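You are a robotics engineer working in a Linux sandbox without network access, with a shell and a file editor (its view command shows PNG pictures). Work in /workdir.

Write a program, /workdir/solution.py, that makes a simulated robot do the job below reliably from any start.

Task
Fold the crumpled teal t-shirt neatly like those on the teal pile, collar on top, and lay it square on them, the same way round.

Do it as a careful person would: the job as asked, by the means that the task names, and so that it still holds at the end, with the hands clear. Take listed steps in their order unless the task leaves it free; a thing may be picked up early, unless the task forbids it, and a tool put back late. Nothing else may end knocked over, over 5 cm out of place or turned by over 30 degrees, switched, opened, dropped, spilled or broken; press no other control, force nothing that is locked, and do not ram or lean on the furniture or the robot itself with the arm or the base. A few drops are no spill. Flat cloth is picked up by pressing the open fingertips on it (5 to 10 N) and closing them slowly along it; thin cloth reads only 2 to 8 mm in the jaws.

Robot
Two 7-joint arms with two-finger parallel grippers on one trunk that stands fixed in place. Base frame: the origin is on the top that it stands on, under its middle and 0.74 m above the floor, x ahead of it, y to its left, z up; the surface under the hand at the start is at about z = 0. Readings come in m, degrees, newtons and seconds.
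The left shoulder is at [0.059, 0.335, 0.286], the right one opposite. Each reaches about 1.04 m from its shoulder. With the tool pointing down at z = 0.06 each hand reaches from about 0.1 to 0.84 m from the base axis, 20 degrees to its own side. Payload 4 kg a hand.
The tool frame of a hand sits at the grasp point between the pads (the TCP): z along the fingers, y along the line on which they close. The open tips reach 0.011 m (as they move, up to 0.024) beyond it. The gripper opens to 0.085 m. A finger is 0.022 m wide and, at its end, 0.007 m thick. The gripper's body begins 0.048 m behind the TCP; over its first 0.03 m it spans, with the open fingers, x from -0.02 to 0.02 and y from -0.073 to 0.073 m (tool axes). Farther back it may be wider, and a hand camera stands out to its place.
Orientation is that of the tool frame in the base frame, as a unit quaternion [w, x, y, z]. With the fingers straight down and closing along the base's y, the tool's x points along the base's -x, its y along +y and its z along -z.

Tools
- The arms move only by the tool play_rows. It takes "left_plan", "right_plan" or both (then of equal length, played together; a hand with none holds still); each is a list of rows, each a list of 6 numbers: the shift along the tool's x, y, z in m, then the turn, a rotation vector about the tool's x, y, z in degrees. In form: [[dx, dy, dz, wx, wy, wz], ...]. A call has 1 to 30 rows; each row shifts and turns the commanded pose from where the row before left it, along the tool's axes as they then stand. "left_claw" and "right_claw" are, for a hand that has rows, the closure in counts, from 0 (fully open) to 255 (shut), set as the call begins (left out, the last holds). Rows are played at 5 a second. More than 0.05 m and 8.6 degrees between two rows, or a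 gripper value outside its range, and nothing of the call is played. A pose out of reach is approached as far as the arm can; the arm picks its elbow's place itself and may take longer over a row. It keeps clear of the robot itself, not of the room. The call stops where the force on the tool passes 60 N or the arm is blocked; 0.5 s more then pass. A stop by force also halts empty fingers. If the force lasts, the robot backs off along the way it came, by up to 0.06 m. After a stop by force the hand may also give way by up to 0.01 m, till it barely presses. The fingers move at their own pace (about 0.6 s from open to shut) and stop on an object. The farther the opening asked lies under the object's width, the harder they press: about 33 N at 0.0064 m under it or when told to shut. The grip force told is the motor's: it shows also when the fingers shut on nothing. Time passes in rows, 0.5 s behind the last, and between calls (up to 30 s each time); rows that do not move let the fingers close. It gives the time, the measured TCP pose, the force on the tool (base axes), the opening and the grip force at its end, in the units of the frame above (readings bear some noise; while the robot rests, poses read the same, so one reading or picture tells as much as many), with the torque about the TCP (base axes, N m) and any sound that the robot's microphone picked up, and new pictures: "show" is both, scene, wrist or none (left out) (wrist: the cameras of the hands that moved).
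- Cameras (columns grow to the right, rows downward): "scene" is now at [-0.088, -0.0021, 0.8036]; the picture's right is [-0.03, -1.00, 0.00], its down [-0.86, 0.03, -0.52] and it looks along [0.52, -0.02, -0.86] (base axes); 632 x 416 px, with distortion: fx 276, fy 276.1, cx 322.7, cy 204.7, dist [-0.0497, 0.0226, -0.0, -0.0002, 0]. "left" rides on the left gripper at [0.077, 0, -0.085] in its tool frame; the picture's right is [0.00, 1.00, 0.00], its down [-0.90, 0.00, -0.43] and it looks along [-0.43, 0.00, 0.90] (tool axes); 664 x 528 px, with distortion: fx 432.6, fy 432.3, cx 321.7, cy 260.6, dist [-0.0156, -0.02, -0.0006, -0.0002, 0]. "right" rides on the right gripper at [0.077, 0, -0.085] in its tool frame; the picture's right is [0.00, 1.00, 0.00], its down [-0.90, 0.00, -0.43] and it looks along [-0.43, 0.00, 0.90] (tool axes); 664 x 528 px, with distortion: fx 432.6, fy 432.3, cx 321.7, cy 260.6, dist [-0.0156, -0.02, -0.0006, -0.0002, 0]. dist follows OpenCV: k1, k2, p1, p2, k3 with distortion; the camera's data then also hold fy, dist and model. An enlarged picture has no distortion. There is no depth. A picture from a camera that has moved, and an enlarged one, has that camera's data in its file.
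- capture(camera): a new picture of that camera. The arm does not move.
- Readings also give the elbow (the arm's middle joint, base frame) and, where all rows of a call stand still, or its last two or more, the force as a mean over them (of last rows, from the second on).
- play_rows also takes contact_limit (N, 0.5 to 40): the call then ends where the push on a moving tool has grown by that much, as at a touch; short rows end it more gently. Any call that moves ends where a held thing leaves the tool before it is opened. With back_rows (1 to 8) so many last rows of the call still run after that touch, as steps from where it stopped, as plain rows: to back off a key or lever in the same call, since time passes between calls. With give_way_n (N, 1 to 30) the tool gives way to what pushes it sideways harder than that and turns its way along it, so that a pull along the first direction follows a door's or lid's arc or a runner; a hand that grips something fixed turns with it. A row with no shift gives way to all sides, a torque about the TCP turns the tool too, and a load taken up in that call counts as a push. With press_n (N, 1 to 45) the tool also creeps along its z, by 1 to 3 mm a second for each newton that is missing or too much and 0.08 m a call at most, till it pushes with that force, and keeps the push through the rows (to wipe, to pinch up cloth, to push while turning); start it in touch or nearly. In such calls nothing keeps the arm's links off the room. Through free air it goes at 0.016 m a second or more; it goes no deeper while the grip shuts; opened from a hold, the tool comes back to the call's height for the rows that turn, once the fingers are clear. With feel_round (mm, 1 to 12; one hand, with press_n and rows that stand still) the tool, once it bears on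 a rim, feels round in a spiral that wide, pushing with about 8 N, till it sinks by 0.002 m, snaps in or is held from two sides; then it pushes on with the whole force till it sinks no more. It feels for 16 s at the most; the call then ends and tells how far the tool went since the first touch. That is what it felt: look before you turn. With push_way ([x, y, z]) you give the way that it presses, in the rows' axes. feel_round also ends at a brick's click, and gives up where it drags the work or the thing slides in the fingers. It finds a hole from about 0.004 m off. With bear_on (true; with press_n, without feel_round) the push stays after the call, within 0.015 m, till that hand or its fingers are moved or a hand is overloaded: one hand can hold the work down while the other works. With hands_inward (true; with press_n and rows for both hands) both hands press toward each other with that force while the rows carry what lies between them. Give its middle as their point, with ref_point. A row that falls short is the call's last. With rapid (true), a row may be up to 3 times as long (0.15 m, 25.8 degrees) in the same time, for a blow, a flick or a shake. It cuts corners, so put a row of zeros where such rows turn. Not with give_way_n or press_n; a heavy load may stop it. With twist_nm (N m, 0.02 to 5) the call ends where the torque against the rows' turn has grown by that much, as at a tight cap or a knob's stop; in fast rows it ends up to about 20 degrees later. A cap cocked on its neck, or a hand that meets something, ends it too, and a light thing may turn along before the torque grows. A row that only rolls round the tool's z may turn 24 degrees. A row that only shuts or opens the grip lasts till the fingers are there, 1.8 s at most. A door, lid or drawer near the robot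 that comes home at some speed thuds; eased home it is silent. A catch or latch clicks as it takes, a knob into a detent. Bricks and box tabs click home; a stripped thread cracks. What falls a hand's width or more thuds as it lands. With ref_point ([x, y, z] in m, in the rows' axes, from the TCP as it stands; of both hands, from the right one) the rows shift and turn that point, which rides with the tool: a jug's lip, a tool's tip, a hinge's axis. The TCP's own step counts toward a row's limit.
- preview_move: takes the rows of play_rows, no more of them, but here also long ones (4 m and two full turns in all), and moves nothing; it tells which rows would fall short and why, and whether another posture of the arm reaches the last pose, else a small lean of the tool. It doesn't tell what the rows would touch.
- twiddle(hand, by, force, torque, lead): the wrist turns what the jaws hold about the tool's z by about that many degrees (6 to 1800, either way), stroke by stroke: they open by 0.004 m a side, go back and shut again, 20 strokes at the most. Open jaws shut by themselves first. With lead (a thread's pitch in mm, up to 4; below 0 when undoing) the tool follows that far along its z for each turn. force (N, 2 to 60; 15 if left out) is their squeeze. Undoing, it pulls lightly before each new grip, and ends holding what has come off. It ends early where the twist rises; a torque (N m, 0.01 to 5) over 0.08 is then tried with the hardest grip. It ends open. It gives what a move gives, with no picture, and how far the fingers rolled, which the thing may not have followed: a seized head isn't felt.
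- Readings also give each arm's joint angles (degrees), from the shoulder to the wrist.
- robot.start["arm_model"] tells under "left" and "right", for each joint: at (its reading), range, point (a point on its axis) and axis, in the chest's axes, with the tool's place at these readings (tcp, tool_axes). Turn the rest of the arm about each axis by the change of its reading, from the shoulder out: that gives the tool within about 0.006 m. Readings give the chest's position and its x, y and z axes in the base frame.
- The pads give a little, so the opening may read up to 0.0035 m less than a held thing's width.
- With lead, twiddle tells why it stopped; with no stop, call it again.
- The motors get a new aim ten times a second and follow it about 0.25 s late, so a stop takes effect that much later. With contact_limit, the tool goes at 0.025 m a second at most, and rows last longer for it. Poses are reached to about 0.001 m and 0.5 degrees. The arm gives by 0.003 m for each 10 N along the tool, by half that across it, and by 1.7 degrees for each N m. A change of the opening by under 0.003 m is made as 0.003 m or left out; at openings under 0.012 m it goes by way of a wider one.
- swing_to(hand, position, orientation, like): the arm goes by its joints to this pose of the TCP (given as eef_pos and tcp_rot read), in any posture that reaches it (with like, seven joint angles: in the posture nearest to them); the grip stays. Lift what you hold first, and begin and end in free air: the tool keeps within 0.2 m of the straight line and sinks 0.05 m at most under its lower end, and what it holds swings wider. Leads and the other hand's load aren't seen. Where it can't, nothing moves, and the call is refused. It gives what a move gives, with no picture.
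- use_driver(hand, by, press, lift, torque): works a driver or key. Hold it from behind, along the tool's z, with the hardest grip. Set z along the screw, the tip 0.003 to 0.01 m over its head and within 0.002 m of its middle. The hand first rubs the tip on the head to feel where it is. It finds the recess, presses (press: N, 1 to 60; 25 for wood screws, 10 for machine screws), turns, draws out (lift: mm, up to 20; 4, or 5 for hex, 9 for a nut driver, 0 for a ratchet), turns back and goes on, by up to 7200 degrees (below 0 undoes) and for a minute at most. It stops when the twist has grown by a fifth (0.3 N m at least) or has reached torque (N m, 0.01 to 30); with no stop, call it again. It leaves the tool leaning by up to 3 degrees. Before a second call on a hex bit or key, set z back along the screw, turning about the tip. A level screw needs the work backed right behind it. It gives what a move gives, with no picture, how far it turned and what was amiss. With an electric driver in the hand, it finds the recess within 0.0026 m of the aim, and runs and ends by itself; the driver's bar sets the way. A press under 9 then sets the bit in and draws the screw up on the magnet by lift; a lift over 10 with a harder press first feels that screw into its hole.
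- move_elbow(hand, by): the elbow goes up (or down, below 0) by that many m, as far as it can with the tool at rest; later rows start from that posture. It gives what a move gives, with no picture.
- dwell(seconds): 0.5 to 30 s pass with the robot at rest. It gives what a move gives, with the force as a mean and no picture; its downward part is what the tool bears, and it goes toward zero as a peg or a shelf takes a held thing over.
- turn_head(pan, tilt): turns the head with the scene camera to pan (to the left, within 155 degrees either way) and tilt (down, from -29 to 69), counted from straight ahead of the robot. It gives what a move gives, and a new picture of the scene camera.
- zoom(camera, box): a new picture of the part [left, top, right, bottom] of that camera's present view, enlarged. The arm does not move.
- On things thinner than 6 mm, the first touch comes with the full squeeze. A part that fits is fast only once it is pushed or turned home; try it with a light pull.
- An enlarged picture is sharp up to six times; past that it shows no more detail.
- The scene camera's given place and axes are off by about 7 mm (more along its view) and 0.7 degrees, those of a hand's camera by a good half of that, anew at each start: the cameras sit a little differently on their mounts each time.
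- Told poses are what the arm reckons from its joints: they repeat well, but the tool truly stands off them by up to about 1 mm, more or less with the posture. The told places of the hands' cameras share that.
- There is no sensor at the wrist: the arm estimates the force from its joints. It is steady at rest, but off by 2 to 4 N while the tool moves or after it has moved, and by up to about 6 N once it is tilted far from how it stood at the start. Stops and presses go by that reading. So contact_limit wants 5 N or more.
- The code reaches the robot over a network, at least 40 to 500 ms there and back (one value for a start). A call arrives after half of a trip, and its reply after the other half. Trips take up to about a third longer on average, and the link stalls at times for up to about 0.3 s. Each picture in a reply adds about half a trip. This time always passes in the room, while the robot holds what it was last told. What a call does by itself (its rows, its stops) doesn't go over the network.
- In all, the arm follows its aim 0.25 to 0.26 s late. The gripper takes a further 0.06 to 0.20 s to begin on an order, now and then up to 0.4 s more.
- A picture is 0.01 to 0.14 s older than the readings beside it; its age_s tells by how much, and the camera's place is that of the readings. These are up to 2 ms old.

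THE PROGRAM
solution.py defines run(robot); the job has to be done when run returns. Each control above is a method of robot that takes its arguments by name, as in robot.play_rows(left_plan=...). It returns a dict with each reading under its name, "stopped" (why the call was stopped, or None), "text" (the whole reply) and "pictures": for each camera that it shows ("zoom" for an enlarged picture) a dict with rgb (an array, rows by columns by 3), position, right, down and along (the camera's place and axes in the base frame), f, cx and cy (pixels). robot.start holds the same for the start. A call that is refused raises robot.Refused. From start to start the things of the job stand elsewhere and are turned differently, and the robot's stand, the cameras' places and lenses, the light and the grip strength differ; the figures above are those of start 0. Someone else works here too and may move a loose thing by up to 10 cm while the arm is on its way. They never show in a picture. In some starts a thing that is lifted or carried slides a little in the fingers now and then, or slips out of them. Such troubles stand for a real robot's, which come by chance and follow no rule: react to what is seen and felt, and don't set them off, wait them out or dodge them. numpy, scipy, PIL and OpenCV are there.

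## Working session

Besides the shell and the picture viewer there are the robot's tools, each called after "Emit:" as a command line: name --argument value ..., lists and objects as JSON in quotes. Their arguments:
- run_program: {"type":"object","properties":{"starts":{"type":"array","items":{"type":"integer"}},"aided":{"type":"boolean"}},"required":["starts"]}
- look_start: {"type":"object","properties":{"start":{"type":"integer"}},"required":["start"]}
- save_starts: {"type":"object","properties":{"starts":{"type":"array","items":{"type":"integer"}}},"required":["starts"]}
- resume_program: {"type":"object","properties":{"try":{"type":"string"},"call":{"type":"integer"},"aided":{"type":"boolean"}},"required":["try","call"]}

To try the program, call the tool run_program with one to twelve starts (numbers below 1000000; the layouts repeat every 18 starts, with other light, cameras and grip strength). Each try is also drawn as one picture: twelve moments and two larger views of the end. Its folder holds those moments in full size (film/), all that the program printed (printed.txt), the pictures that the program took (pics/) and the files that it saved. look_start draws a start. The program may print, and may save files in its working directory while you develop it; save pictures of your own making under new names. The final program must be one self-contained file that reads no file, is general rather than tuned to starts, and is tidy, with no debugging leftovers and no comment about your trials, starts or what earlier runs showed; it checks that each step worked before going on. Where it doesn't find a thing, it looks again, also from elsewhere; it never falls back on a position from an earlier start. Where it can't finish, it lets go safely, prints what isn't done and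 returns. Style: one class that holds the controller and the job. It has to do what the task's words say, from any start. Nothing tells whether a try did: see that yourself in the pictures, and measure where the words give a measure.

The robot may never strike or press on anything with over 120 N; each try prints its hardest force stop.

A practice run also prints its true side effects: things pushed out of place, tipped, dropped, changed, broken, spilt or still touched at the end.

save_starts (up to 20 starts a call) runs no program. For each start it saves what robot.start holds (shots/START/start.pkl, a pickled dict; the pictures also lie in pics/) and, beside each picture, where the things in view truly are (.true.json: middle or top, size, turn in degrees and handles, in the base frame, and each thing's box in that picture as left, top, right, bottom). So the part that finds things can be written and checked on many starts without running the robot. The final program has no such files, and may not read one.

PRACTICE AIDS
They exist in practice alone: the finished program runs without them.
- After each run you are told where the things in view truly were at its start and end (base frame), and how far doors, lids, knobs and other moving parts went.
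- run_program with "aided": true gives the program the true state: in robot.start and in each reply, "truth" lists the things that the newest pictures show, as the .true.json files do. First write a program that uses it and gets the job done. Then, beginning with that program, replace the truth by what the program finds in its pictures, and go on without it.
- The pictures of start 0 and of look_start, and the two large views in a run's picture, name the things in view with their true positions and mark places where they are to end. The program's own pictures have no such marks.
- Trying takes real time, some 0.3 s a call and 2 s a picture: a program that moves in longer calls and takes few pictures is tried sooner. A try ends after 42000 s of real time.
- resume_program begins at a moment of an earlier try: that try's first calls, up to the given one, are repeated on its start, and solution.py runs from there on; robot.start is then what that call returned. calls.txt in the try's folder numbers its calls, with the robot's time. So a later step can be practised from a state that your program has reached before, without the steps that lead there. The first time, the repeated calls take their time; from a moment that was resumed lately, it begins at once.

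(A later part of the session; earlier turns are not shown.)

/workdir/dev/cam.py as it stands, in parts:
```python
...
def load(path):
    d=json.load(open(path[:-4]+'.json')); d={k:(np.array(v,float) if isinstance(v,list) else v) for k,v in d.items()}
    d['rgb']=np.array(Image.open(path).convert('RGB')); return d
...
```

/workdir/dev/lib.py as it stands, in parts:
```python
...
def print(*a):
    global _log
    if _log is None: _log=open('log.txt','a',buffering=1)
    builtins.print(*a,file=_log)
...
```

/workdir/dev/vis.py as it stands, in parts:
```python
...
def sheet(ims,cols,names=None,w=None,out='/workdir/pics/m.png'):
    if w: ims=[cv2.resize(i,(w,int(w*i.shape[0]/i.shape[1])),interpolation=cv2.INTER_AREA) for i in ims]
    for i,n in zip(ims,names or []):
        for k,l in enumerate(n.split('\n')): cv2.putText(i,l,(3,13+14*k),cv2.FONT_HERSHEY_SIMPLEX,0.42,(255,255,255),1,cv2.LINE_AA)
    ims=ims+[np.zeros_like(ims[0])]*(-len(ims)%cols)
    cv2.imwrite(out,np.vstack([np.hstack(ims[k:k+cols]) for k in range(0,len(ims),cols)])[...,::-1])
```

```bash
cd /workdir; cat dev/mock.py dev/mock2.py dev/t_neck.py dev/t_ik.py dev/looks.py dev/pk.py dev/t_face.py dev/e7.py
```

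```text
import numpy as np, pickle, glob, sys, os
from scipy.spatial.transform import Rotation as Rot
from cam import load
class Mock:
    Refused=type('Refused',(Exception,),{})
    def __init__(s,ns,start,script):
        s.ns=ns; s.start=pickle.load(open(f'/workdir/shots/{start}/start.pkl','rb')); s.script=script; s.t=0; s.st=dict(s.start); s.truth=None
        s.P={};s.az={}
        for h in ('left','right'):
            R=Rot.from_quat(np.roll(s.start[h+'_tcp_rot'],-1)).as_matrix(); s.P[h]=(np.array(s.start[h+'_eef_pos']),R)
            fa=ns['bearing'](np.array(s.start[h+'_eef_pos'])-s.start[h+'_elbow'])
            s.az[h]=ns['read_pose'](s.start,h,fa-ns['SIDE'][h]*s.start[h+'_joint angles'][6])[3]
        s.calls=0
    def reply(s,pics=(),stopped=None):
        r=dict(s.st); r.update(t=round(s.t,1),stopped=stopped,text='',pictures={c:s.script.picture(s,c) for c in pics})
        for h,(p,R) in s.P.items():
            r[h+'_eef_pos']=p.tolist(); r[h+'_tcp_rot']=np.roll(Rot.from_matrix(R).as_quat(),1).tolist()
        if s.truth: r['truth']=s.truth
        return r
    def poses(s):
        out={}
        for h,(p,R) in s.P.items():
            out[h]=s.ns['read_pose']({h+'_eef_pos':p,h+'_tcp_rot':np.roll(Rot.from_matrix(R).as_quat(),1)},h,s.az[h]); s.az[h]=out[h][3]
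        return out
    def play_rows(s,left_plan=None,right_plan=None,left_claw=None,right_claw=None,show=None,contact_limit=None,**k):
        s.calls+=1
        pl={h:p for h,p in (('left',left_plan),('right',right_plan)) if p is not None}
        n=len(next(iter(pl.values()))); assert 1<=n<=30 and all(len(p)==n for p in pl.values())
        for h,c in (('left',left_claw),('right',right_claw)):
            if c is not None: assert h in pl and 0<=c<=255 and isinstance(c,int); s.st[h+'_opening']=max(0.0036,0.0855*(1-c/255))
        worst={};stopped=None
        for i in range(n):
            for h in pl:
                r=np.array(pl[h][i]); assert np.isfinite(r).all() and np.linalg.norm(r[:3])<=0.05 and np.linalg.norm(r[3:])<=8.6,(r,)
                p,R=s.P[h]; s.P[h]=(p+R@r[:3],R@Rot.from_rotvec(r[3:],degrees=True).as_matrix())
            Q=s.poses(); B={h:s.ns['posture'](h,Q[h]) for h in Q}
            for key,v in [(h,B[h][1].min()) for h in pl]+[('gap',s.ns['gap'](B['left'][0],B['right'][0]))]:
                if v<worst.get(key,(0.0,))[0]: worst[key]=(round(float(v),3),Q['left'].round(2).tolist(),Q['right'].round(2).tolist())
            s.t+=0.2
            if contact_limit and i==n//2: stopped='stopped by contact'; break
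        s.t+=0.7
        if worst: print('   WARN call',s.calls,worst)
        return s.reply({'wrist':list(pl),'scene':['scene'],'both':['scene',*pl]}.get(show,()),stopped)
    def turn_head(s,pan,tilt): s.t+=1; return s.reply(['scene'])
    def zoom(s,camera,box): return s.reply(['zoom'])
    def capture(s,camera): return s.reply([camera])
import numpy as np, pickle, cv2, sys, os, time
from scipy.spatial.transform import Rotation as Rot
from mock import Mock
PILES={0:(.332,.443,91),1:(.332,.343,91),2:(.232,.543,91),3:(.282,.293,91),4:(.168,-.643,-89),5:(.332,.243,91),6:(.282,.543,91),7:(.282,.393,91),8:(.282,.393,91),9:(.332,.343,91),10:(.282,.393,91),11:(.332,.443,91),12:(.282,.443,91),13:(.548,.361,46),14:(.282,.393,91),15:(.332,.143,91),16:(.282,.393,91),17:(.168,-.543,-89)}
HEAPS=[(.361,.02),(.345,-.022),(.241,.077),(.266,-.137),(.225,-.24),(.341,-.166),(.295,.105),(.246,.003),(.29,-.053),(.305,-.02),(.236,.018),(.383,.029),(.22,.022),(.182,.077),(.296,-.034),(.306,-.278),(.305,-.042),(.154,-.154)]
def hd(a): return np.array([np.cos(np.radians(a)),np.sin(np.radians(a))])
def fr(P,o,a): P=np.array(P,float); return o+P[...,:1]*hd(a)+P[...,1:]*hd(a+90)
def mir(P): return np.vstack([P,(np.array(P)*[1,-1])[::-1]])
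SH=dict(heap=[(-.085,.105),(-.09,-.03),(-.03,-.085),(0,-.125),(.05,-.085),(.105,-.05),(.09,.02),(.07,.08),(-.02,.09)],
 line=[(-.01,.02),(.40,.13),(.47,.07),(.42,-.01),(.46,-.06),(.42,-.11),(-.01,-.02)],
 diag=[(-.03,.24),(.115,.06),(.145,.095),(.24,.06),(.215,-.04),(.16,-.145),(.01,-.22),(-.06,-.21)],
 sleeves=mir([(-.05,.0),(0,.24),(.04,.155),(.28,.155)]),
 flat=mir([(-.014,0.),(-.014,.155),(.236,.155),(.22,.195),(.30,.25),(.38,.137),(.42,.052),(.405,.025),(.40,0)]))
PK=mir([(0,0),(0,.094),(.205,.094),(.228,.052),(.213,.025),(.21,0)])
class World(Mock):
    def __init__(s,ns,start,seed=0):
        Mock.__init__(s,ns,start,None); s.script=s; s.rng=np.random.default_rng(seed*100+start)
        px,py,yaw=PILES[start]; s.ta=yaw-91; s.tc=fr([-.135,-.29],np.array([px,py]),s.ta)
        s.pa=yaw+90; s.po=np.array([px,py])-.114*hd(s.pa)
        s.state='heap'; s.polys=[fr(SH['heap'],np.array(HEAPS[start]),s.rng.uniform(-60,60))]; s.marks=[]
        n=cv2.GaussianBlur(s.rng.normal(size=(1000,1000)).astype(np.float32),(0,0),2); s.tex=1+0.06*n/n.std()
        s.err={c:np.r_[s.rng.normal(size=3)*.004,s.rng.normal(size=3)*.006] for c in('scene','left','right')}
        s.pan=0; s.held={}; s.trace=[]; s.face=None; s.events=[]; s.onpile=None
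    def cam(s,c):
        if c=='scene':
            d=dict(s.start['pictures']['scene']); Rz=Rot.from_euler('z',s.pan,degrees=True).as_matrix()
            d.update(position=np.array([-.0916,0,.8]),right=Rz@[0,-1,0],down=Rz@[-.882,0,-.4713],along=Rz@[.4713,0,-.882]); shp=(416,632)
        else:
            d=dict(s.start['pictures'][c]); p,R=s.P[c]
            d.update(position=p+R@[.077,0,-.085],right=R@[0,1,0],down=R@[-.9022,0,-.4314],along=R@[-.4314,0,.9022]); shp=(528,664)
        d['dist']=np.zeros(5); d['fy']=d['f']; return d,shp
    def picture(s,m,c):
        name='scene' if c=='zoom' else c; d,shp=s.cam(name)
        if c=='zoom':
            l,t,r,b=s.box; assert r>l and b>t; k=min(632/(r-l),415/(b-t)); d.update(f=d['f']*k,fy=d['f']*k,cx=316-((l+r)/2-d['cx'])*k,cy=207-((t+b)/2-d['cy'])*k)
        T=s.ns['remounted'](d,s.err[name]); v,u=np.mgrid[:shp[0],:shp[1]]
        ray=((u-d['cx'])/d['f'])[...,None]*T['right']+((v-d['cy'])/d['f'])[...,None]*T['down']+T['along']
        P=(T['position']-ray*T['position'][2]/np.minimum(ray[...,2:],-1e-3))[...,:2]-s.tc
        a,b=P@hd(s.ta),P@hd(s.ta+90); on=(abs(a)<.375)&(abs(b)<.75)
        t=cv2.remap(s.tex,(500+a/.0016).astype(np.float32),(500+b/.0016).astype(np.float32),cv2.INTER_LINEAR)
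        im=np.where(on[...,None],t[...,None]*[200,168,118],[140,85,62]).clip(1,255).astype(np.uint8)
        def poly(P,z,col):
            P=np.asarray(P); q=s.ns['project'](T,P if P.shape[1]==3 else np.c_[P,np.full(len(P),z)])
            if q.min()>-5000: cv2.fillPoly(im,[np.rint(q*8).astype(np.int32)],col,cv2.LINE_AA,3)
        ring=0.015*np.array([hd(a) for a in range(0,360,30)])
        def cherries(o,a,z):
            for b in(.017,-.017): poly(fr([.06,b],o,a)+ring,z,(215,75,65))
        poly(fr(PK,s.po,s.pa),.01,(50,110,110)); poly(fr(PK,s.po,s.pa),.034,(60,125,125)); cherries(s.po,s.pa,.042)
        for P in s.polys: poly(P,{'packet':.015,'strip':.008}.get(s.state,.004),(60,125,125))
        if s.onpile: poly(fr(PK,*s.onpile),.055,(60,125,125)); cherries(*s.onpile,.065)
        if s.state=='hang' and s.face:
            Q=s.poses(); m=(Q['left'][:3]+Q['right'][:3])/2
            poly(m+[0,0,-.26]+np.c_[0*ring[:,0],ring*[2,1]],0,(215,75,65))
        poly([(-.1,.03),(.06,.03),(.06,-.03),(-.1,-.03)],.115,(30,30,32))
        d['rgb']=im; return d
    def zoom(s,camera,box): s.box=box; return s.reply(['zoom'])
    def turn_head(s,pan,tilt): s.pan=pan; return Mock.turn_head(s,pan,tilt)
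    def poses(s):
        Q=Mock.poses(s)
        if getattr(s,'held',None): s.trace.append(Q)
        return Q
    def play_rows(s,**k):
        Q=s.poses(); gone=[]
        for h in('left','right'):
            c=k.get(h+'_claw')
            if c==255 and h not in s.held:
                s.held[h]=Q[h].copy()
                d=max(cv2.pointPolygonTest((P*1000).astype(np.float32),tuple(Q[h][:2]*1000),True) for P in s.polys) if s.polys else 0
                if d<3 or d>30: print('   pinch depth',h,round(d),s.state)
            elif c is not None and c<255 and h in s.held: gone.append(h)
        if gone: s.release(gone,Q)
        r=Mock.play_rows(s,**k); Q=s.poses()
        if s.held and min(Q[h][2] for h in s.held)>.3 and s.state not in('hang','packet'):
            s.before=s.state; s.state='hang'; s.polys=[]; s.face=s.rng.random()<.5
        if len(s.held)==1 and not gone and s.state!='line' and s.state!='packet':
            h,=s.held
            if Q[h][2]<.04 and max(q[h][2] for q in s.trace)>.35:
                s.state='line'; s.polys=[fr(SH['line'],Q[h][:2],s.drag([h])+s.rng.normal()*4)]; s.events.append(('line',h,Q[h].round(2).tolist(),round(s.drag([h]))))
        return r
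    def drag(s,hs):
        M=np.array([np.mean([q[h][:3] for h in hs],0) for q in s.trace]); k=np.flatnonzero(M[:,2]>.2)[-1]; v=M[k]-M[-1]
        return np.degrees(np.arctan2(v[1],v[0]))
    def release(s,hs,Q):
        was=dict(s.held)
        for h in hs: del s.held[h]
        if s.state=='hang':
            o=np.mean([Q[h][:2] for h in hs],0); a=s.drag(hs)
            s.state={'line':'diag','diag':'sleeves'}.get(s.before,'flat'); P=np.array(SH[s.state])*[1,s.rng.choice([1,-1])]
            s.polys=[fr(P,o+s.rng.normal(size=2)*.006,a+s.rng.normal()*2)]; s.events.append((s.state,o.round(2).tolist(),round(a)))
            if s.state=='flat':
                left=np.sign((Q['left'][:2]-Q['right'][:2])@hd(a+90)); assert (left>0)==s.face,'face up'
        elif s.state=='packet':
            h,=hs; s.polys=[]; a=s.fa+180+Q[h][3]-was[h][3]; s.onpile=(Q[h][:2]-.012*hd(a),a); s.state='done'
            s.events.append(('put',h,(s.onpile[0]-s.po).round(3).tolist(),round((a-s.pa+180)%360-180),Q[h].round(2).tolist()))
        elif s.state!='line':
            A=np.mean([was[h][:2] for h in hs],0); B=np.mean([Q[h][:2] for h in hs],0); m=(A+B)/2; n=(A-B)/np.linalg.norm(A-B); out=[]
            for P in s.polys:
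                for sg in(-1,1):
                    d=sg*(P-m)@n; R=[]
                    for i in range(len(P)):
                        j=(i+1)%len(P)
                        if d[i]>=0: R.append(P[i])
                        if d[i]*d[j]<0: R.append(P[i]+(P[j]-P[i])*d[i]/(d[i]-d[j]))
                    if len(R)>2: R=np.array(R); out.append(R if sg<0 else R-2*((R-m)@n)[:,None]*n)
            s.polys=out; s.state={'flat':'half','half':'strip','strip':'packet'}[s.state]; s.fa=np.degrees(np.arctan2(-n[1],-n[0]))
            s.events.append((s.state,*[(h[0],was[h][3:].round().tolist(),Q[h][3:].round().tolist()) for h in hs]))
        if not s.held: s.trace=[]
if __name__=='__main__':
    for st in map(int,sys.argv[2:]):
        d=f'/tmp/m_start{st+18*int(sys.argv[1])}'; os.makedirs(d,exist_ok=True); os.chdir(d); open('log.txt','w')
        ns={}; exec(compile(open('/workdir/solution.py').read(),'/workdir/solution.py','exec'),ns); m=World(ns,st,int(sys.argv[1])); t=time.time(); print('== layout',st)
        ns['run'](m); print('  end',m.state,f't={m.t:.0f} calls={m.calls} cpu={time.time()-t:.0f}',*m.events,sep=' ')
from pk import *
def profile(edge,across,sign=1):
    near=abs(edge[:,1]-np.asarray(across)[...,None])<EDGE_STEP
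    return sign*np.where(near,sign*edge[:,0],-1).max(-1)
for a,ang in (('19:54',0),('79:59',-15),('136:61',90),('39:62',-105),('98:51',-15),('174:53',-15),('0:59',-165),('117:49',180),('155:49',105),('19:64',0),('19:73',0),('79:68',-15),('79:77',-15),('136:70',90),('136:81',90),('39:71',-105),('39:80',-105),('155:58',105),('155:68',105),('19:82',0),('79:86',-15),('39:89',-105)):
    im,P,ln=look('006',*a.split(':')); sh=shape_of(P,im); f=squared_up(sh,ang)
    across=np.arange(-0.14,0.14,0.002); top=profile(f.edge,across); off=np.linspace(-.064,.064,65)
    col=np.where(abs(off)<.05,-.018*(1-(off/.05)**2),-.4*(abs(off)-.05))
    W=np.lib.stride_tricks.sliding_window_view(top,65)-col; k=W.std(1).argmin(); u=across[k+32]
    neck=np.array(eval(re.search(r"neck': (\[.*?\])",ln)[1]))-f.origin
    print(a,f'ang={f.angle:.1f} L={f.length:.3f} W={f.width:.3f} A={sh.area:.3f} neck={u:.3f} true={neck@left_of(heading(f.angle)):.3f} res={W[k].std()*1000:.1f} sh={np.round(1000*(f.length-profile(f.edge,u+np.array([-.125,-.09,-.05,0,.05,.09,.125])))).clip(0,999)} ext={f.edge[:,1].min():.3f},{f.edge[:,1].max():.3f} hem={np.round(1000*profile(f.edge,np.array([-.14,-.07,0,.07,.14]),-1)).clip(-99,99)}')
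import pickle,numpy as np
from kin import *
for f in ('p0_head','p1_vision','p2_shape','p3_arm'): exec(open(f'/workdir/src/{f}.py').read())
np.set_printoptions(precision=2,suppress=True,linewidth=200)
S=pickle.load(open('/workdir/shots/0/start.pkl','rb')); A={h:Arm(S['arm_model'][h]) for h in HANDS}
def swivel(h,e,w):
    way=unit(w-SHOULDER[h]); up=unit([0,0,1]-way*way[2]); d=e-SHOULDER[h]
    return np.degrees(np.arctan2(d@np.cross(up,way),d@up))
D=[]
for st in(0,18,36,54):
    rec=pickle.load(open(f'/workdir/runs/007_start{st}/rec.pkl','rb'))
    for h in HANDS:
        qf=np.radians(rec[0][2][h][1])
        for a,b in zip(rec,rec[1:]):
            if not b[1] or h not in b[1]: continue
            q=np.radians(a[2][h][1])
            for p in b[1][h]:
                R=tool_axes(p); q,e=A[h].ik(q,p[:3]-TIP*R[:,2],R); qf,_=A[h].ik(qf,p[:3]-TIP*R[:,2],R)
            w=p[:3]-HAND*R[:,2]; p0=a[2][h][0]; w0=p0[:3]-HAND*tool_axes(p0)[:,2]
            D.append([st,SIDE[h],swivel(h,np.array(a[2][h][2]),w0),swivel(h,np.array(b[2][h][2]),w),swivel(h,A[h].fk(q)[2][3],w),swivel(h,A[h].fk(qf)[2][3],w),np.abs(np.degrees(q)-b[2][h][1]).max(),bearing(w0-SHOULDER[h]),bearing(w-SHOULDER[h]),distance(w[:2],SHOULDER[h][:2]),w[2],bool(b[3])])
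D=np.array(D); print(len(D),'step err',np.abs(D[:,3]-D[:,4]).mean(),np.percentile(np.abs(D[:,3]-D[:,4]),[50,90,100]),'free-run',np.percentile(np.abs(D[:,3]-D[:,5]),[50,90,100]),'swivel',np.percentile(D[:,3]*D[:,1],[0,5,50,95,100]))
print(D[(D[:,0]==36)&(D[:,1]==1)][:40,2:].round(2)); print(D[(D[:,0]==54)&(D[:,1]==1)][-4:,2:])
"""looks.py run start[,start..] [size] [from] : top views of every LOOK, a row per start"""
import sys,re,glob,pickle,cv2,numpy as np
from vis import *
from cam import load
run=sys.argv[1]; size=int(sys.argv[3]) if len(sys.argv)>3 else 170; first=sys.argv[4] if len(sys.argv)>4 else None; half=float(sys.argv[5]) if len(sys.argv)>5 else .33
rows=[]
for st in sys.argv[2].split(','):
    d=f'/workdir/runs/{run}_start{st}'; M=pickle.load(open(d+'/mounts.pkl','rb')); row=[]; step='start'; on=first in(None,'-')
    L=open(d+'/log.txt').read().split('\n')[:600]
    Z=sorted(glob.glob(d+'/pics/*_zoom.png'),key=lambda f:int(f.split('/')[-1].split('_')[0])); nz=0
    for i,ln in enumerate(L):
        nz+=bool(re.match(r'\d+ zoom',ln))
        if ln.startswith('== '): step=ln[3:].replace('spread_by_','').replace('take_','')
        if ln.startswith('TROUBLE'): step+='!'
        m=re.match(r'\s+LOOK (\d+)',ln)
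        if m:
            if first and (first in step or (first=='hem' and 'let_go' in step)): on=True
            if not on: continue
            f=Z[nz-1]; p=remounted(load(f),M['scene']); im=top_view(p,0.004)
            P=cloth_patches(im); c=re.search(r"own_corners': (\[\[.*?\]\])",ln)
            c=np.mean(eval(c[1]),0) if c else np.array([.33,0])
            P=min(P,key=lambda q:distance(cell_points(np.argwhere(q).mean(0)),c)); c=np.argwhere(P); c=(c.min(0)+c.max(0))//2; h=int(half/CELL)
            im=np.pad(im,((h,h),(h,h),(0,0)))[c[0]:c[0]+2*h,c[1]:c[1]+2*h][::-1,::-1]
            im=cv2.resize(im,(size,size),interpolation=cv2.INTER_AREA if size<2*h else cv2.INTER_CUBIC); cv2.putText(im,f'{st}:{m[1]} {step}',(2,11),0,.38,(255,255,255),1); row.append(im)
    rows.append(row)
n=min(max(map(len,rows)),1700//size); out=[]
for r in rows:
    for k in range(0,len(r),n): q=r[k:k+n]; out.append(np.hstack(q+[np.zeros((size,size,3),np.uint8)]*(n-len(q))))
cv2.imwrite('/workdir/pics/m.png',np.vstack(out)[...,::-1])
"""pk.py run size half cols start:look ... : top views of the given LOOKs"""
import sys,re,glob,pickle
from vis import *
def look(run,st,n,z=0.004):
    d=glob.glob(f'/workdir/runs/{run}_start{st}')[0]; M=pickle.load(open(d+'/mounts.pkl','rb'))
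    Z=sorted(glob.glob(d+'/pics/*_zoom.png'),key=lambda f:int(f.split('/')[-1].split('_')[0])); nz=0
    for ln in open(d+'/log.txt'):
        nz+=bool(re.match(r'\d+ zoom',ln))
        if re.match(rf'\s+LOOK {n} ',ln): break
    im=top_view(remounted(load(Z[nz-1]),M['scene']),z); c=re.search(r"own_corners': (\[\[.*?\]\])",ln); c=np.mean(eval(c[1]),0) if c else np.array([.33,0])
    return im,min(cloth_patches(im),key=lambda q:distance(cell_points(np.argwhere(q).mean(0)),c)),ln
if __name__=='__main__':
    run,size,half,cols=sys.argv[1],int(sys.argv[2]),float(sys.argv[3]),int(sys.argv[4]); ims=[]
    for a in sys.argv[5:]:
        im,P,ln=look(run,*a.split(':')); c=np.argwhere(P); ims.append(cv2.resize(crop(im,cell_points((c.min(0)+c.max(0))/2),half),(size,size),interpolation=cv2.INTER_CUBIC))
    sheet(ims,cols,sys.argv[5:])
import re,glob,sys
from vis import *
ims=[];names=[]
for d in sorted(glob.glob(f'/workdir/runs/{sys.argv[1]}_start*')):
    Z=sorted(glob.glob(d+'/pics/*_zoom.png'),key=lambda f:int(f.split('/')[-1].split('_')[0])); nz=0;c=0
    for ln in open(d+'/log.txt').read().split('\n')[:400]:
        nz+=bool(re.match(r'\d+ zoom',ln))
        if 'front_faces_robot' in ln and c<2:
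            c+=1; p=load(Z[nz-1]); im=p['rgb']; ims.append(cv2.resize(im,(320,210))); names.append(f"{d.split('start')[1]} {ln.split()[-1]} {print_mask(im).mean():.4f}")
sheet(ims,5,names)
def run(robot):
    R=Spy(robot); R.max_calls=330; R.max_wall=600; R.max_t=420
    s=ShirtFolder(R); k=start_no()//18; rec=[]; rng=np.random.default_rng(k)
    keep=lambda tag,rows=None: rec.append((tag,rows,{h:(s.pose[h].copy(),s.reply[h+'_joint angles'],s.reply[h+'_elbow']) for h in HANDS},s.reply['text'][:400] if s.reply.get('stopped') or 'reach' in s.reply['text'] else ''))
    plain=s.move
    def move(ways,step=0.048,**o):
        A=in_rows(s.pose,ways,step); n=len(next(iter(A.values())))
        for i in range(0,n,5):
            part={h:A[h][i:i+5] for h in A}; plain(part,step=0.0495); keep('move',part)
    s.move=move; keep('start')
    P=lambda *a:np.array(a,float)
    try:
        s.park()
        if k==0:
            for az in(0,45,-45):
                s.go({h:P(.325,.14*SIDE[h],.465,az*SIDE[h],0,0) for h in HANDS})
                s.move({h:[P(.53,.14*SIDE[h],.45,az*SIDE[h],0,0),P(.14,.14*SIDE[h],.08,az*SIDE[h],-18,0)] for h in HANDS}); s.park()
            for h in HANDS: s.reply=R.move_elbow(hand=h,by=0.2); keep('elbow '+h); log(s.reply['text'][:300])
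        elif k==1:
            for turn in(90,-90,120,-120):
                s.go({h:P(.325,.14*SIDE[h],.465,0,0,0) for h in HANDS})
                way=-heading(turn+180)
                s.move(swing_tracks(s.pose,{h:P(.35,0)-.2*way+.14*SIDE[h]*heading(90+turn) for h in HANDS},[.465]*6))
                s.move({h:[s.pose[h]+np.r_[.42*way,-.37,0,0,0]] for h in HANDS}); s.park()
        else:
            for n in range(14):
                g={h:P(rng.uniform(.14,.55),SIDE[h]*rng.uniform(-.05,.4),.1,rng.uniform(-120,120),0,0) for h in HANDS}
                f=plans([({h:g[h][None] for h in HANDS},0)],[PINCHING],s.pose)
                if f and s.travel({h:t[0] for h,t in f[0].tracks.items()}) and n%2: s.park()
    except RuntimeError as e: print('TROUBLE',e)
    finally: pickle.dump(rec,open('rec.pkl','wb'))
    print(len(rec))
```

```bash
cd /workdir/dev; python3 pk.py 006 400 0.3 4 19:54 19:64 19:73 19:82 79:59 79:68 79:77 79:86 136:61 136:70 136:81 39:62; cat vis.py cam.py; python3 - <<'E'
import pickle
S=pickle.load(open('/workdir/shots/0/start.pkl','rb'))
print(S['arm_model'])
print(S.keys())
E
```

```text
import sys,glob,time,os
for f in ('p0_head','p1_vision','p2_shape'): exec(open(f'/workdir/src/{f}.py').read())
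from cam import load
np.set_printoptions(precision=3,suppress=True,linewidth=200)
def px(p): c=point_cells(p); return (int(c[1]),int(c[0]))
def crop(im,c,r=0.33):
    i,j=point_cells(c); n=int(r/CELL); im=np.pad(im,((n,n),(n,n),(0,0)))
    return np.ascontiguousarray(im[i:i+2*n,j:j+2*n][::-1,::-1])
def sheet(ims,cols,names=None,w=None,out='/workdir/pics/m.png'):
    if w: ims=[cv2.resize(i,(w,int(w*i.shape[0]/i.shape[1])),interpolation=cv2.INTER_AREA) for i in ims]
    for i,n in zip(ims,names or []):
        for k,l in enumerate(n.split('\n')): cv2.putText(i,l,(3,13+14*k),cv2.FONT_HERSHEY_SIMPLEX,0.42,(255,255,255),1,cv2.LINE_AA)
    ims=ims+[np.zeros_like(ims[0])]*(-len(ims)%cols)
    cv2.imwrite(out,np.vstack([np.hstack(ims[k:k+cols]) for k in range(0,len(ims),cols)])[...,::-1])
import numpy as np, cv2, json, pickle
from PIL import Image
def load(path):
    d=json.load(open(path[:-4]+'.json')); d={k:(np.array(v,float) if isinstance(v,list) else v) for k,v in d.items()}
    d['rgb']=np.array(Image.open(path).convert('RGB')); return d
def project(c,P):
    Q=np.asarray(P,float)-c['position']; z=Q@c['along']; z=np.where(z<1e-3,np.nan,z)
    x=Q@c['right']/z; y=Q@c['down']/z
    k1,k2,p1,p2,k3=c.get('dist',np.zeros(5)); r=x*x+y*y; k=1+k1*r+k2*r*r+k3*r**3
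    k=np.where(r>2.5,np.nan,k)
    return np.stack([c['cx']+c['f']*(x*k+2*p1*x*y+p2*(r+2*x*x)),c['cy']+c.get('fy',c['f'])*(y*k+p1*(r+2*y*y)+2*p2*x*y)],-1)
def top(c,x0,x1,y0,y1,res,z=0.):
    xs=np.arange(x1,x0,-res); ys=np.arange(y1,y0,-res)
    X,Y=np.meshgrid(xs,ys,indexing='ij'); uv=np.nan_to_num(project(c,np.stack([X,Y,X*0+z],-1)),nan=-99).astype(np.float32)
    return cv2.remap(c['rgb'],uv[...,0],uv[...,1],cv2.INTER_LINEAR)
{'left': {'at': [-14.77, 7.9, -34.89, 96.07, 4.7, 77.44, 159.11], 'range': [[-175.0, 175.0], [-126.0, 126.0], [-175.0, 175.0], [2.0, 145.0], [-175.0, 175.0], [-117.0, 117.0], [-175.0, 175.0]], 'point': [[0.06, 0.33, -0.1283], [0.0586, 0.3352, 0.0], [0.085, 0.3487, 0.2084], [0.1108, 0.3501, 0.4173], [0.2987, 0.2717, 0.3726], [0.3953, 0.2347, 0.3496], [0.3954, 0.2347, 0.1822]], 'axis': [[0.0, 0.0, -1.0], [-0.255, 0.9669, 0.0], [0.1329, 0.0351, 0.9905], [0.3387, 0.9376, -0.0786], [0.9122, -0.3477, -0.2169], [0.3565, 0.9343, 0.0014], [0.001, 0.0011, -1.0]], 'slides': [False, False, False, False, False, False, False], 'tcp': [0.3956, 0.2349, 0.0401], 'tool_axes': [[-1.0, -0.0001, -0.001], [-0.0001, 1.0, 0.0011], [0.001, 0.0011, -1.0]]}, 'right': {'at': [19.84, 22.96, -19.79, 74.93, 7.62, 83.37, 140.99], 'range': [[-175.0, 175.0], [-126.0, 126.0], [-175.0, 175.0], [2.0, 145.0], [-175.0, 175.0], [-117.0, 117.0], [-175.0, 175.0]], 'point': [[0.06, -0.33, -0.1283], [0.0618, -0.3351, 0.0], [0.1412, -0.3132, 0.1938], [0.2144, -0.2804, 0.3883], [0.3713, -0.145, 0.3652], [0.4529, -0.0785, 0.353], [0.4529, -0.0783, 0.1856]], 'axis': [[0.0, 0.0, 1.0], [-0.3395, 0.9406, 0.0], [-0.3668, -0.1324, -0.9208], [-0.6126, 0.7793, 0.132], [-0.7714, -0.6259, 0.1149], [-0.63, 0.7766, 0.0002], [-0.0003, -0.0005, 1.0]], 'slides': [False, False, False, False, False, False, False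], 'tcp': [0.4529, -0.0782, 0.0435], 'tool_axes': [[-1.0, -0.0008, -0.0003], [-0.0008, 1.0, 0.0005], [0.0003, 0.0005, -1.0]]}}
dict_keys(['stopped', 'text', 't', 'left_eef_pos', 'left_tcp_rot', 'left_wrist_force', 'left_wrist_torque', 'left_opening', 'left_grasp_force', 'left_joint angles', 'left_elbow', 'right_eef_pos', 'right_tcp_rot', 'right_wrist_force', 'right_wrist_torque', 'right_opening', 'right_grasp_force', 'right_joint angles', 'right_elbow', 'chest position', 'chest axes', 'head pan, tilt', 'pictures', 'arm_model'])
```

View /workdir/pics/m.png

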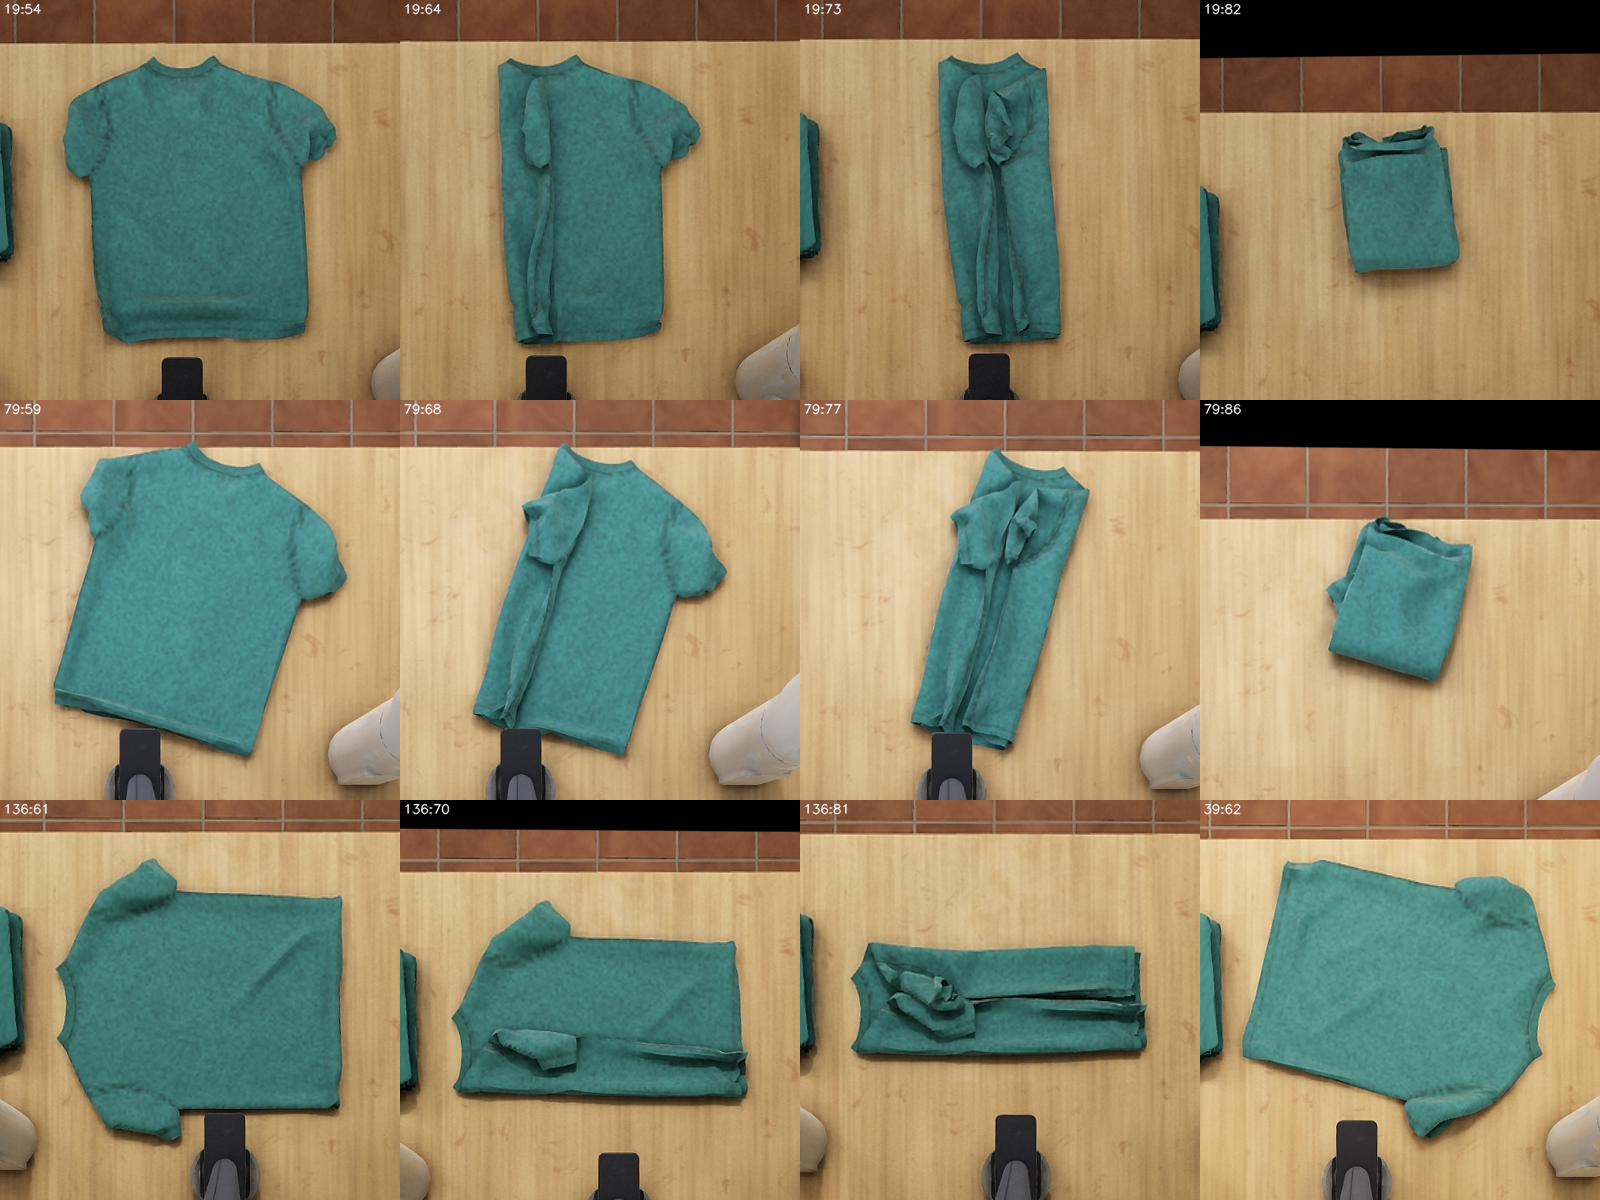

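```bash
cd /workdir; ls runs/006_start19 runs/006_start19/film runs/006_start19/pics | head -80; tail -n 12 runs/006_start19/log.txt | cut -c1-900; cat runs/006_start19/printed.txt; cat shots/0/pics/*scene.true.json | head -c 2500
```

```text
runs/006_start19:
calls.txt
film
film.png
log.txt
mounts.pkl
pics
printed.txt
solution.py

runs/006_start19/film:
00_0s.png
01_14s.png
02_25s.png
03_46s.png
04_67s.png
05_79s.png
06_98s.png
07_110s.png
08_134s.png
09_161s.png
10_181s.png
11_206s.png

runs/006_start19/pics:
000_left.json
000_left.png
000_right.json
000_right.png
000_scene.json
000_scene.png
001_scene.json
001_scene.png
003_left.json
003_left.png
005_right.json
005_right.png
007_left.json
007_left.png
008_right.json
008_right.png
011_left.json
011_left.png
012_right.json
012_right.png
014_zoom.json
014_zoom.png
015_zoom.json
015_zoom.png
016_scene.json
016_scene.png
018_left.json
018_left.png
021_left.json
021_left.png
023_zoom.json
023_zoom.png
027_zoom.json
027_zoom.png
033_zoom.json
033_zoom.png
035_zoom.json
035_zoom.png
048_zoom.json
048_zoom.png
050_zoom.json
050_zoom.png
056_zoom.json
056_zoom.png
070_zoom.json
070_zoom.png
073_zoom.json
073_zoom.png
083_zoom.json
083_zoom.png
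085_zoom.json
085_zoom.png
094_zoom.json
094_zoom.png
097_zoom.json
86 t=184.0 w=4028 n=1  l: [ 0.343 -0.023  0.007] [97.  0. -0.] F[-1.  1. 13.] o=0.0064
87 t=187.4 w=4154 n=10  l: [ 0.491 -0.005  0.284] [97. -0.  0.] F[-2.  2. -2.] o=0.0055
88 t=190.8 w=4265 n=13  l: [0.179 0.338 0.285] [92. -7. -0.] F[-2.  1. -1.] o=0.0055
89 t=195.5 w=4425 n=18  l: [0.43  0.347 0.053] [ 92. -20.  -1.] F[-3.  0.  1.] o=0.0055
90 t=196.8 w=4476 n=1  l: [0.43  0.346 0.052] [ 92. -20.  -1.] F[-1.  2. -1.] o=0.0493
91 t=198.0 w=4506 n=3  l: [0.442 0.346 0.16 ] [92. -8. -0.] F[-2. -1. -0.] o=0.0493
92 t=200.2 w=4511 n=7  l: [0.371 0.35  0.331] [92.  0.  0.] F[-2.  0. -1.] o=0.0493
93 t=203.7 w=4517 n=14  l: [0.292 0.341 0.343] [ 2. 17.  1.] F[-2.  1.  1.] o=0.0853
94 capture {'camera': 'left'}
95 t=206.0 w=4525 n=7  l: [0.369 0.35  0.329] [ 2. -0.  0.] F[-4.  1.  0.] o=0.0853
96 zoom {'camera': 'scene', 'box': [128, 146, 270, 274]}
   END {'name': 'teal t-shirt', 'centre': [0.351, 0.342, 0.057], 'corners': [[0.439, 0.418, 0.053], [0.233, 0.409, 0.046], [0.252, 0.259, 0.058], [0.447, 0.273, 0.062]], 'top_z': 0.082, 'own_corners': [[0.253, 0.302, 0.047], [0.261, 0.38, 0.059], [0.347, 0.371, 0.07], [0.332, 0.31, 0.06]], 'lies_open': 0.24, 'neck': [0.241, 0.345, 0.043]} [{'name': 'folded teal t-shirt', 'centre': [0.332, 0.343, 0.031], 'size': [0.189, 0.229, 0.021], 'yaw': 91.0, 'tilt': 0, 'foot_top_z': [0.021, 0.042]}, {'name': 'folded teal t-shirt', 'centre': [0.334, 0.34, 0.01], 'size': [0.189, 0.229, 0.021], 'yaw': 89.0, 'tilt': 0, 'foot_top_z': [-0.002, 0.022]}]
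['draw', 'hem', 'stopped in row 2 (left hand): the arm wa', 'put']
{"time_s": 0.0, "things": [{"name": "teal t-shirt", "centre": [0.361, 0.02, 0.026], "corners": [[0.433, 0.09, 0.031], [0.275, 0.123, 0.007], [0.313, -0.084, 0.008], [0.467, -0.03, 0.005]], "top_z": 0.073, "own_corners": [[0.344, 0.029, 0.001], [0.37, -0.033, 0.001], [0.387, -0.071, 0.005], [0.305, 0.101, 0.001]], "lies_open": 0.23, "neck": [0.346, -0.094, 0.001], "box": [277, 186, 353, 241]}, {"name": "folded teal t-shirt", "centre": [0.332, 0.443, 0.031], "size": [0.189, 0.229, 0.021], "yaw": 91.0, "tilt": 0, "foot_top_z": [0.021, 0.042], "box": [144, 194, 210, 257]}, {"name": "folded teal t-shirt", "centre": [0.334, 0.44, 0.01], "size": [0.189, 0.229, 0.021], "yaw": 89.0, "tilt": 0, "foot_top_z": [-0.002, 0.022], "box": [160, 196, 215, 257]}]}
```

```bash
cd /workdir/dev; python3 - <<'E'
from vis import *
import glob
ims=[]
for st in (19,79):
    d=f'/workdir/runs/006_start{st}/pics'
    L=sorted(glob.glob(d+'/*_left.png')+glob.glob(d+'/*_right.png'),key=lambda f:int(f.split('/')[-1].split('_')[0]))
    Z=sorted(glob.glob(d+'/*_zoom.png'),key=lambda f:int(f.split('/')[-1].split('_')[0]))
    for f in (L[-2],L[-1],Z[-1]):
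        im=load(f)['rgb']; ims.append(cv2.resize(im,(530,420)))
sheet(ims,3)
E
```

```text
(no output)
```

View /workdir/pics/m.png

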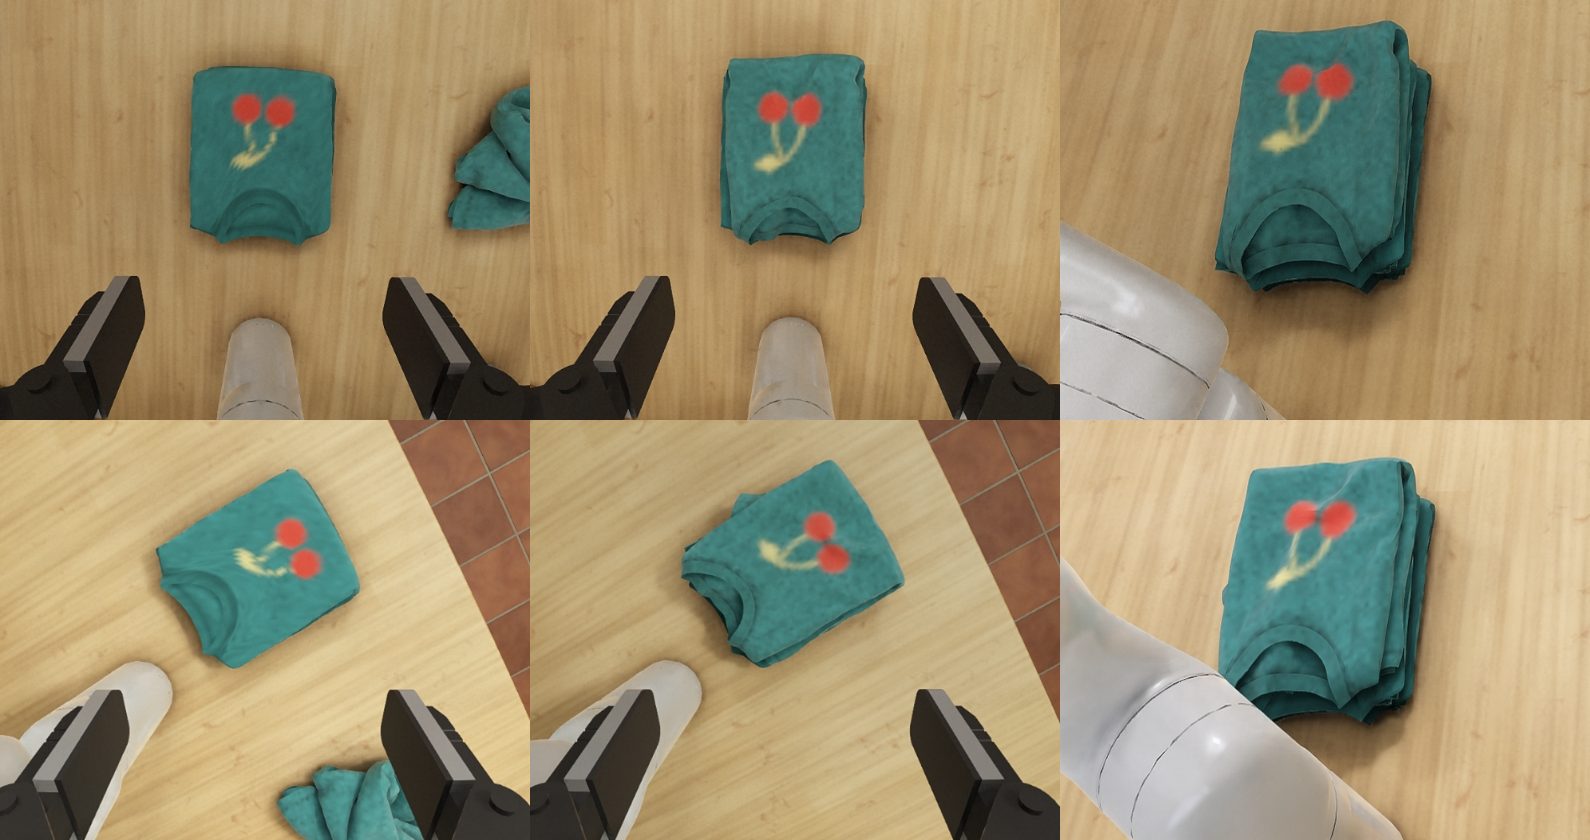

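```bash
cd /workdir; grep -n -A3 -B2 move_elbow runs/007_start0/log.txt | cut -c1-420; python3 - <<'E'
import pickle,numpy as np
np.set_printoptions(precision=1,suppress=True,linewidth=200)
for s in range(18):
    S=pickle.load(open(f'/workdir/shots/{s}/start.pkl','rb'))
    print(s,np.array(S['left_joint angles']),np.array(S['right_joint angles']),S['left_eef_pos'],S['right_eef_pos'])
E
```

```text
31-31 t=56.9 w=97 n=5  l: [0.329 0.249 0.259] [-45.  -5.  -0.] F[ 1. -1. -1.] o=0.0852 e[0.08 0.34 0.71] j[ -5   3 -21 109   0  73  29] r: [ 0.329 -0.25   0.259] [45. -5.  0.] F[0. 3. 0.] o=0.0852 e[ 0.08 -0.33  0.71] j[  6   3  -9 109  -1  73  30]
32-32 t=58.5 w=100 n=4  l: [0.369 0.35  0.33 ] [-45.   0.  -0.] F[ 1.  0. -0.] o=0.0852 e[0.06 0.34 0.71] j[-15   0 -11  98   0  82  49] r: [ 0.37 -0.35  0.33] [45. -0.  0.] F[0. 2. 1.] o=0.0852 e[ 0.06 -0.34  0.71] j[-4  0  0 98  0 82 50]
33:33 move_elbow {'hand': 'left', 'by': 0.2}
34-t: 59.4
35-left_eef_pos: [0.3692, 0.3498, 0.3535]
36-left_tcp_rot: [0.0, 0.925, -0.379, 0.0]
--
41-left_joint angles: [-14.8, 0.1, -10.9, 97.9, 0.0, 82.0, 48.5]
42-left_elbow: [0.0579, 0.3351, 0.707
43:34 move_elbow {'hand': 'right', 'by': 0.2}
44-t: 60.3
45-left_eef_pos: [0.3692, 0.3498, 0.3536]
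46-left_tcp_rot: [0.0, 0.925, -0.379, 0.0]
0 [-14.8   7.9 -34.9  96.1   4.7  77.4 159.1] [ 19.8  23.  -19.8  74.9   7.6  83.4 141. ] [0.3956, 0.2349, 0.3258] [0.4529, -0.0781, 0.3292]
1 [ -2.1  20.9 -40.4  87.6  13.8  76.6 140.3] [  40.8   26.8   71.7   89.7  -25.5   82.1 -147.3] [0.4373, 0.1417, 0.2994] [0.4797, -0.3729, 0.3039]
2 [ -25.7   23.9   17.2   83.1   -7.2   74.1 -136.5] [ 50.1  25.5   0.6  77.7  -0.2  76.8 130.5] [0.4364, 0.6129, 0.2733] [0.3737, 0.0427, 0.2844]
3 [ 36.3  32.7 -12.   51.7   6.4  96.  134.2] [108.3 -41.6  70.2 101.8  38.8  93.9 139.1] [0.4587, -0.0289, 0.3651] [0.3887, -0.3789, 0.32]
4 [ 40.4  30.4  -0.1  55.    0.   94.6 139.4] [  -2.    25.1   42.8   76.2  -16.8   85.1 -136.6] [0.4597, -0.0125, 0.3648] [0.4734, -0.554, 0.3262]
5 [ 45.5  33.1   6.3  50.2  -3.5  96.8 139.4] [  -5.1   22.6   40.7   75.2  -14.6   87.3 -135.7] [0.4579, -0.0393, 0.3653] [0.4548, -0.566, 0.3474]
6 [  -0.3   30.1   41.5   79.1  -19.9   78.1 -138. ] [ 51.7  25.5   1.7  68.2  -0.7  86.3 129.8] [0.5073, 0.5388, 0.2715] [0.3726, 0.0542, 0.336]
7 [ -2.5  19.2 -41.   81.   12.5  84.4 141.9] [-11.9  16.5 -46.8  83.7  12.   84.8 145.2] [0.4366, 0.1446, 0.3457] [0.4249, -0.1769, 0.3547]
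8 [  3.9  12.3 -23.1  85.4   4.8  83.3 152.9] [ -7.   18.5 -44.1  83.6  12.8  83.1 142.8] [0.4223, 0.1816, 0.3514] [0.432, -0.1586, 0.3404]
9 [  5.4  17.7 -30.   79.5   8.8  84.9 145. ] [116.4 -30.3  71.3  99.8  28.5  90.7 132.4] [0.4384, 0.139, 0.3518] [0.369, -0.275, 0.3498]
10 [ -1.1  24.1 -41.   92.1  16.6  69.9 136.9] [-26.9  29.8 -63.9  81.2  26.5  85.2 143.9] [0.4403, 0.1333, 0.2565] [0.4879, -0.2404, 0.3215]
11 [-33.9  34.2 -66.9  82.4  31.3  83.6 147.4] [  7.4  23.9 -31.5  89.7  12.9  70.1 138.9] [0.5077, 0.2933, 0.2963] [0.4445, -0.1147, 0.2566]
12 [ 24.9   0.8  -4.9  95.6   0.   83.7 150.2] [ 11.6  24.5 -29.8  83.1  12.2  75.6 137.8] [0.3344, 0.1721, 0.3623] [0.4506, -0.0916, 0.2837]
13 [114.9 -36.   83.4 102.8  36.1  83.5 142.2] [ 24.8  26.4 -15.4  80.2   7.1  74.2 139.4] [0.4164, 0.3493, 0.2889] [0.4566, -0.0547, 0.2695]
14 [ -2.5  12.  -29.1  88.6   5.8  80.9 153. ] [-33.6  20.8 -73.1  89.6  20.   84.3 139.6] [0.4174, 0.1923, 0.3395] [0.4091, -0.2099, 0.3436]
15 [ 46.   32.6   8.   51.1  -4.3  96.5 140.3] [  11.8    9.9   43.    90.7   -6.9   82.  -148.2] [0.4584, -0.0348, 0.3652] [0.4049, -0.4787, 0.3461]
16 [ -7.5  15.  -39.   87.3   9.5  81.2 148. ] [ -6.7  18.  -42.7  85.1  12.2  81.6 143.5] [0.4226, 0.1805, 0.336] [0.4308, -0.1613, 0.3337]
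17 [ 34.5  30.8 -11.9  54.9   6.1  94.8 135.8] [ -23.1   24.6   20.6   84.2   -8.7   72.8 -135.4] [0.4596, -0.0106, 0.3647] [0.4385, -0.6113, 0.2643]
```

```bash
cd /workdir/dev; python3 pk.py 006 400 0.3 4 98:51 174:53 0:59 117:49 155:49 155:58 155:68 39:71; python3 t_neck.py | cut -c1-200 | head -9
```

```text
19:54 ang=3.5 L=0.421 W=0.316 A=0.133 neck=0.010 true=0.004 res=4.1 sh=[42. 30.  5. 18.  4. 21. 34.] ext=-0.213,0.194 hem=[-3. -6.  1.  3. 12.]
79:59 ang=-17.3 L=0.426 W=0.312 A=0.136 neck=0.012 true=0.010 res=1.4 sh=[35. 23.  3. 18.  0. 23. 41.] ext=-0.214,0.201 hem=[ 0.  2.  0. -5. -7.]
136:61 ang=88.9 L=0.424 W=0.317 A=0.137 neck=0.008 true=0.009 res=2.5 sh=[39. 23.  0. 14.  3. 24. 41.] ext=-0.210,0.208 hem=[ 2. -1.  2. -2. -0.]
39:62 ang=-104.4 L=0.436 W=0.313 A=0.137 neck=0.008 true=0.009 res=2.5 sh=[39. 21.  0. 16.  6. 26. 45.] ext=-0.208,0.197 hem=[ 1.  2.  0. -1. -2.]
98:51 ang=-15.8 L=0.424 W=0.318 A=0.135 neck=0.014 true=0.008 res=2.8 sh=[40. 24.  3. 15.  0. 19. 38.] ext=-0.203,0.201 hem=[ 3.  5.  1. -4.  6.]
174:53 ang=-13.8 L=0.427 W=0.315 A=0.134 neck=0.014 true=0.012 res=2.6 sh=[41. 27.  4. 19.  0. 23. 41.] ext=-0.211,0.191 hem=[-0. -4.  4.  1. 24.]
0:59 ang=-162.8 L=0.413 W=0.309 A=0.122 neck=-0.004 true=-0.005 res=2.8 sh=[59. 29.  4. 14.  0. 20. 78.] ext=-0.225,0.157 hem=[-5. -2. -0.  6. 11.]
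117:49 ang=181.6 L=0.394 W=0.294 A=0.107 neck=0.010 true=0.007 res=11.9 sh=[ 73.  44.  14.   4.  12.  57. 103.] ext=-0.186,0.174 hem=[39. -2. -0.  5. 16.]
155:49 ang=106.0 L=0.404 W=0.316 A=0.132 neck=0.004 true=0.003 res=5.7 sh=[41. 26.  3.  9.  1. 22. 43.] ext=-0.226,0.234 hem=[ 0. -2. -0.  2.  7.]
```

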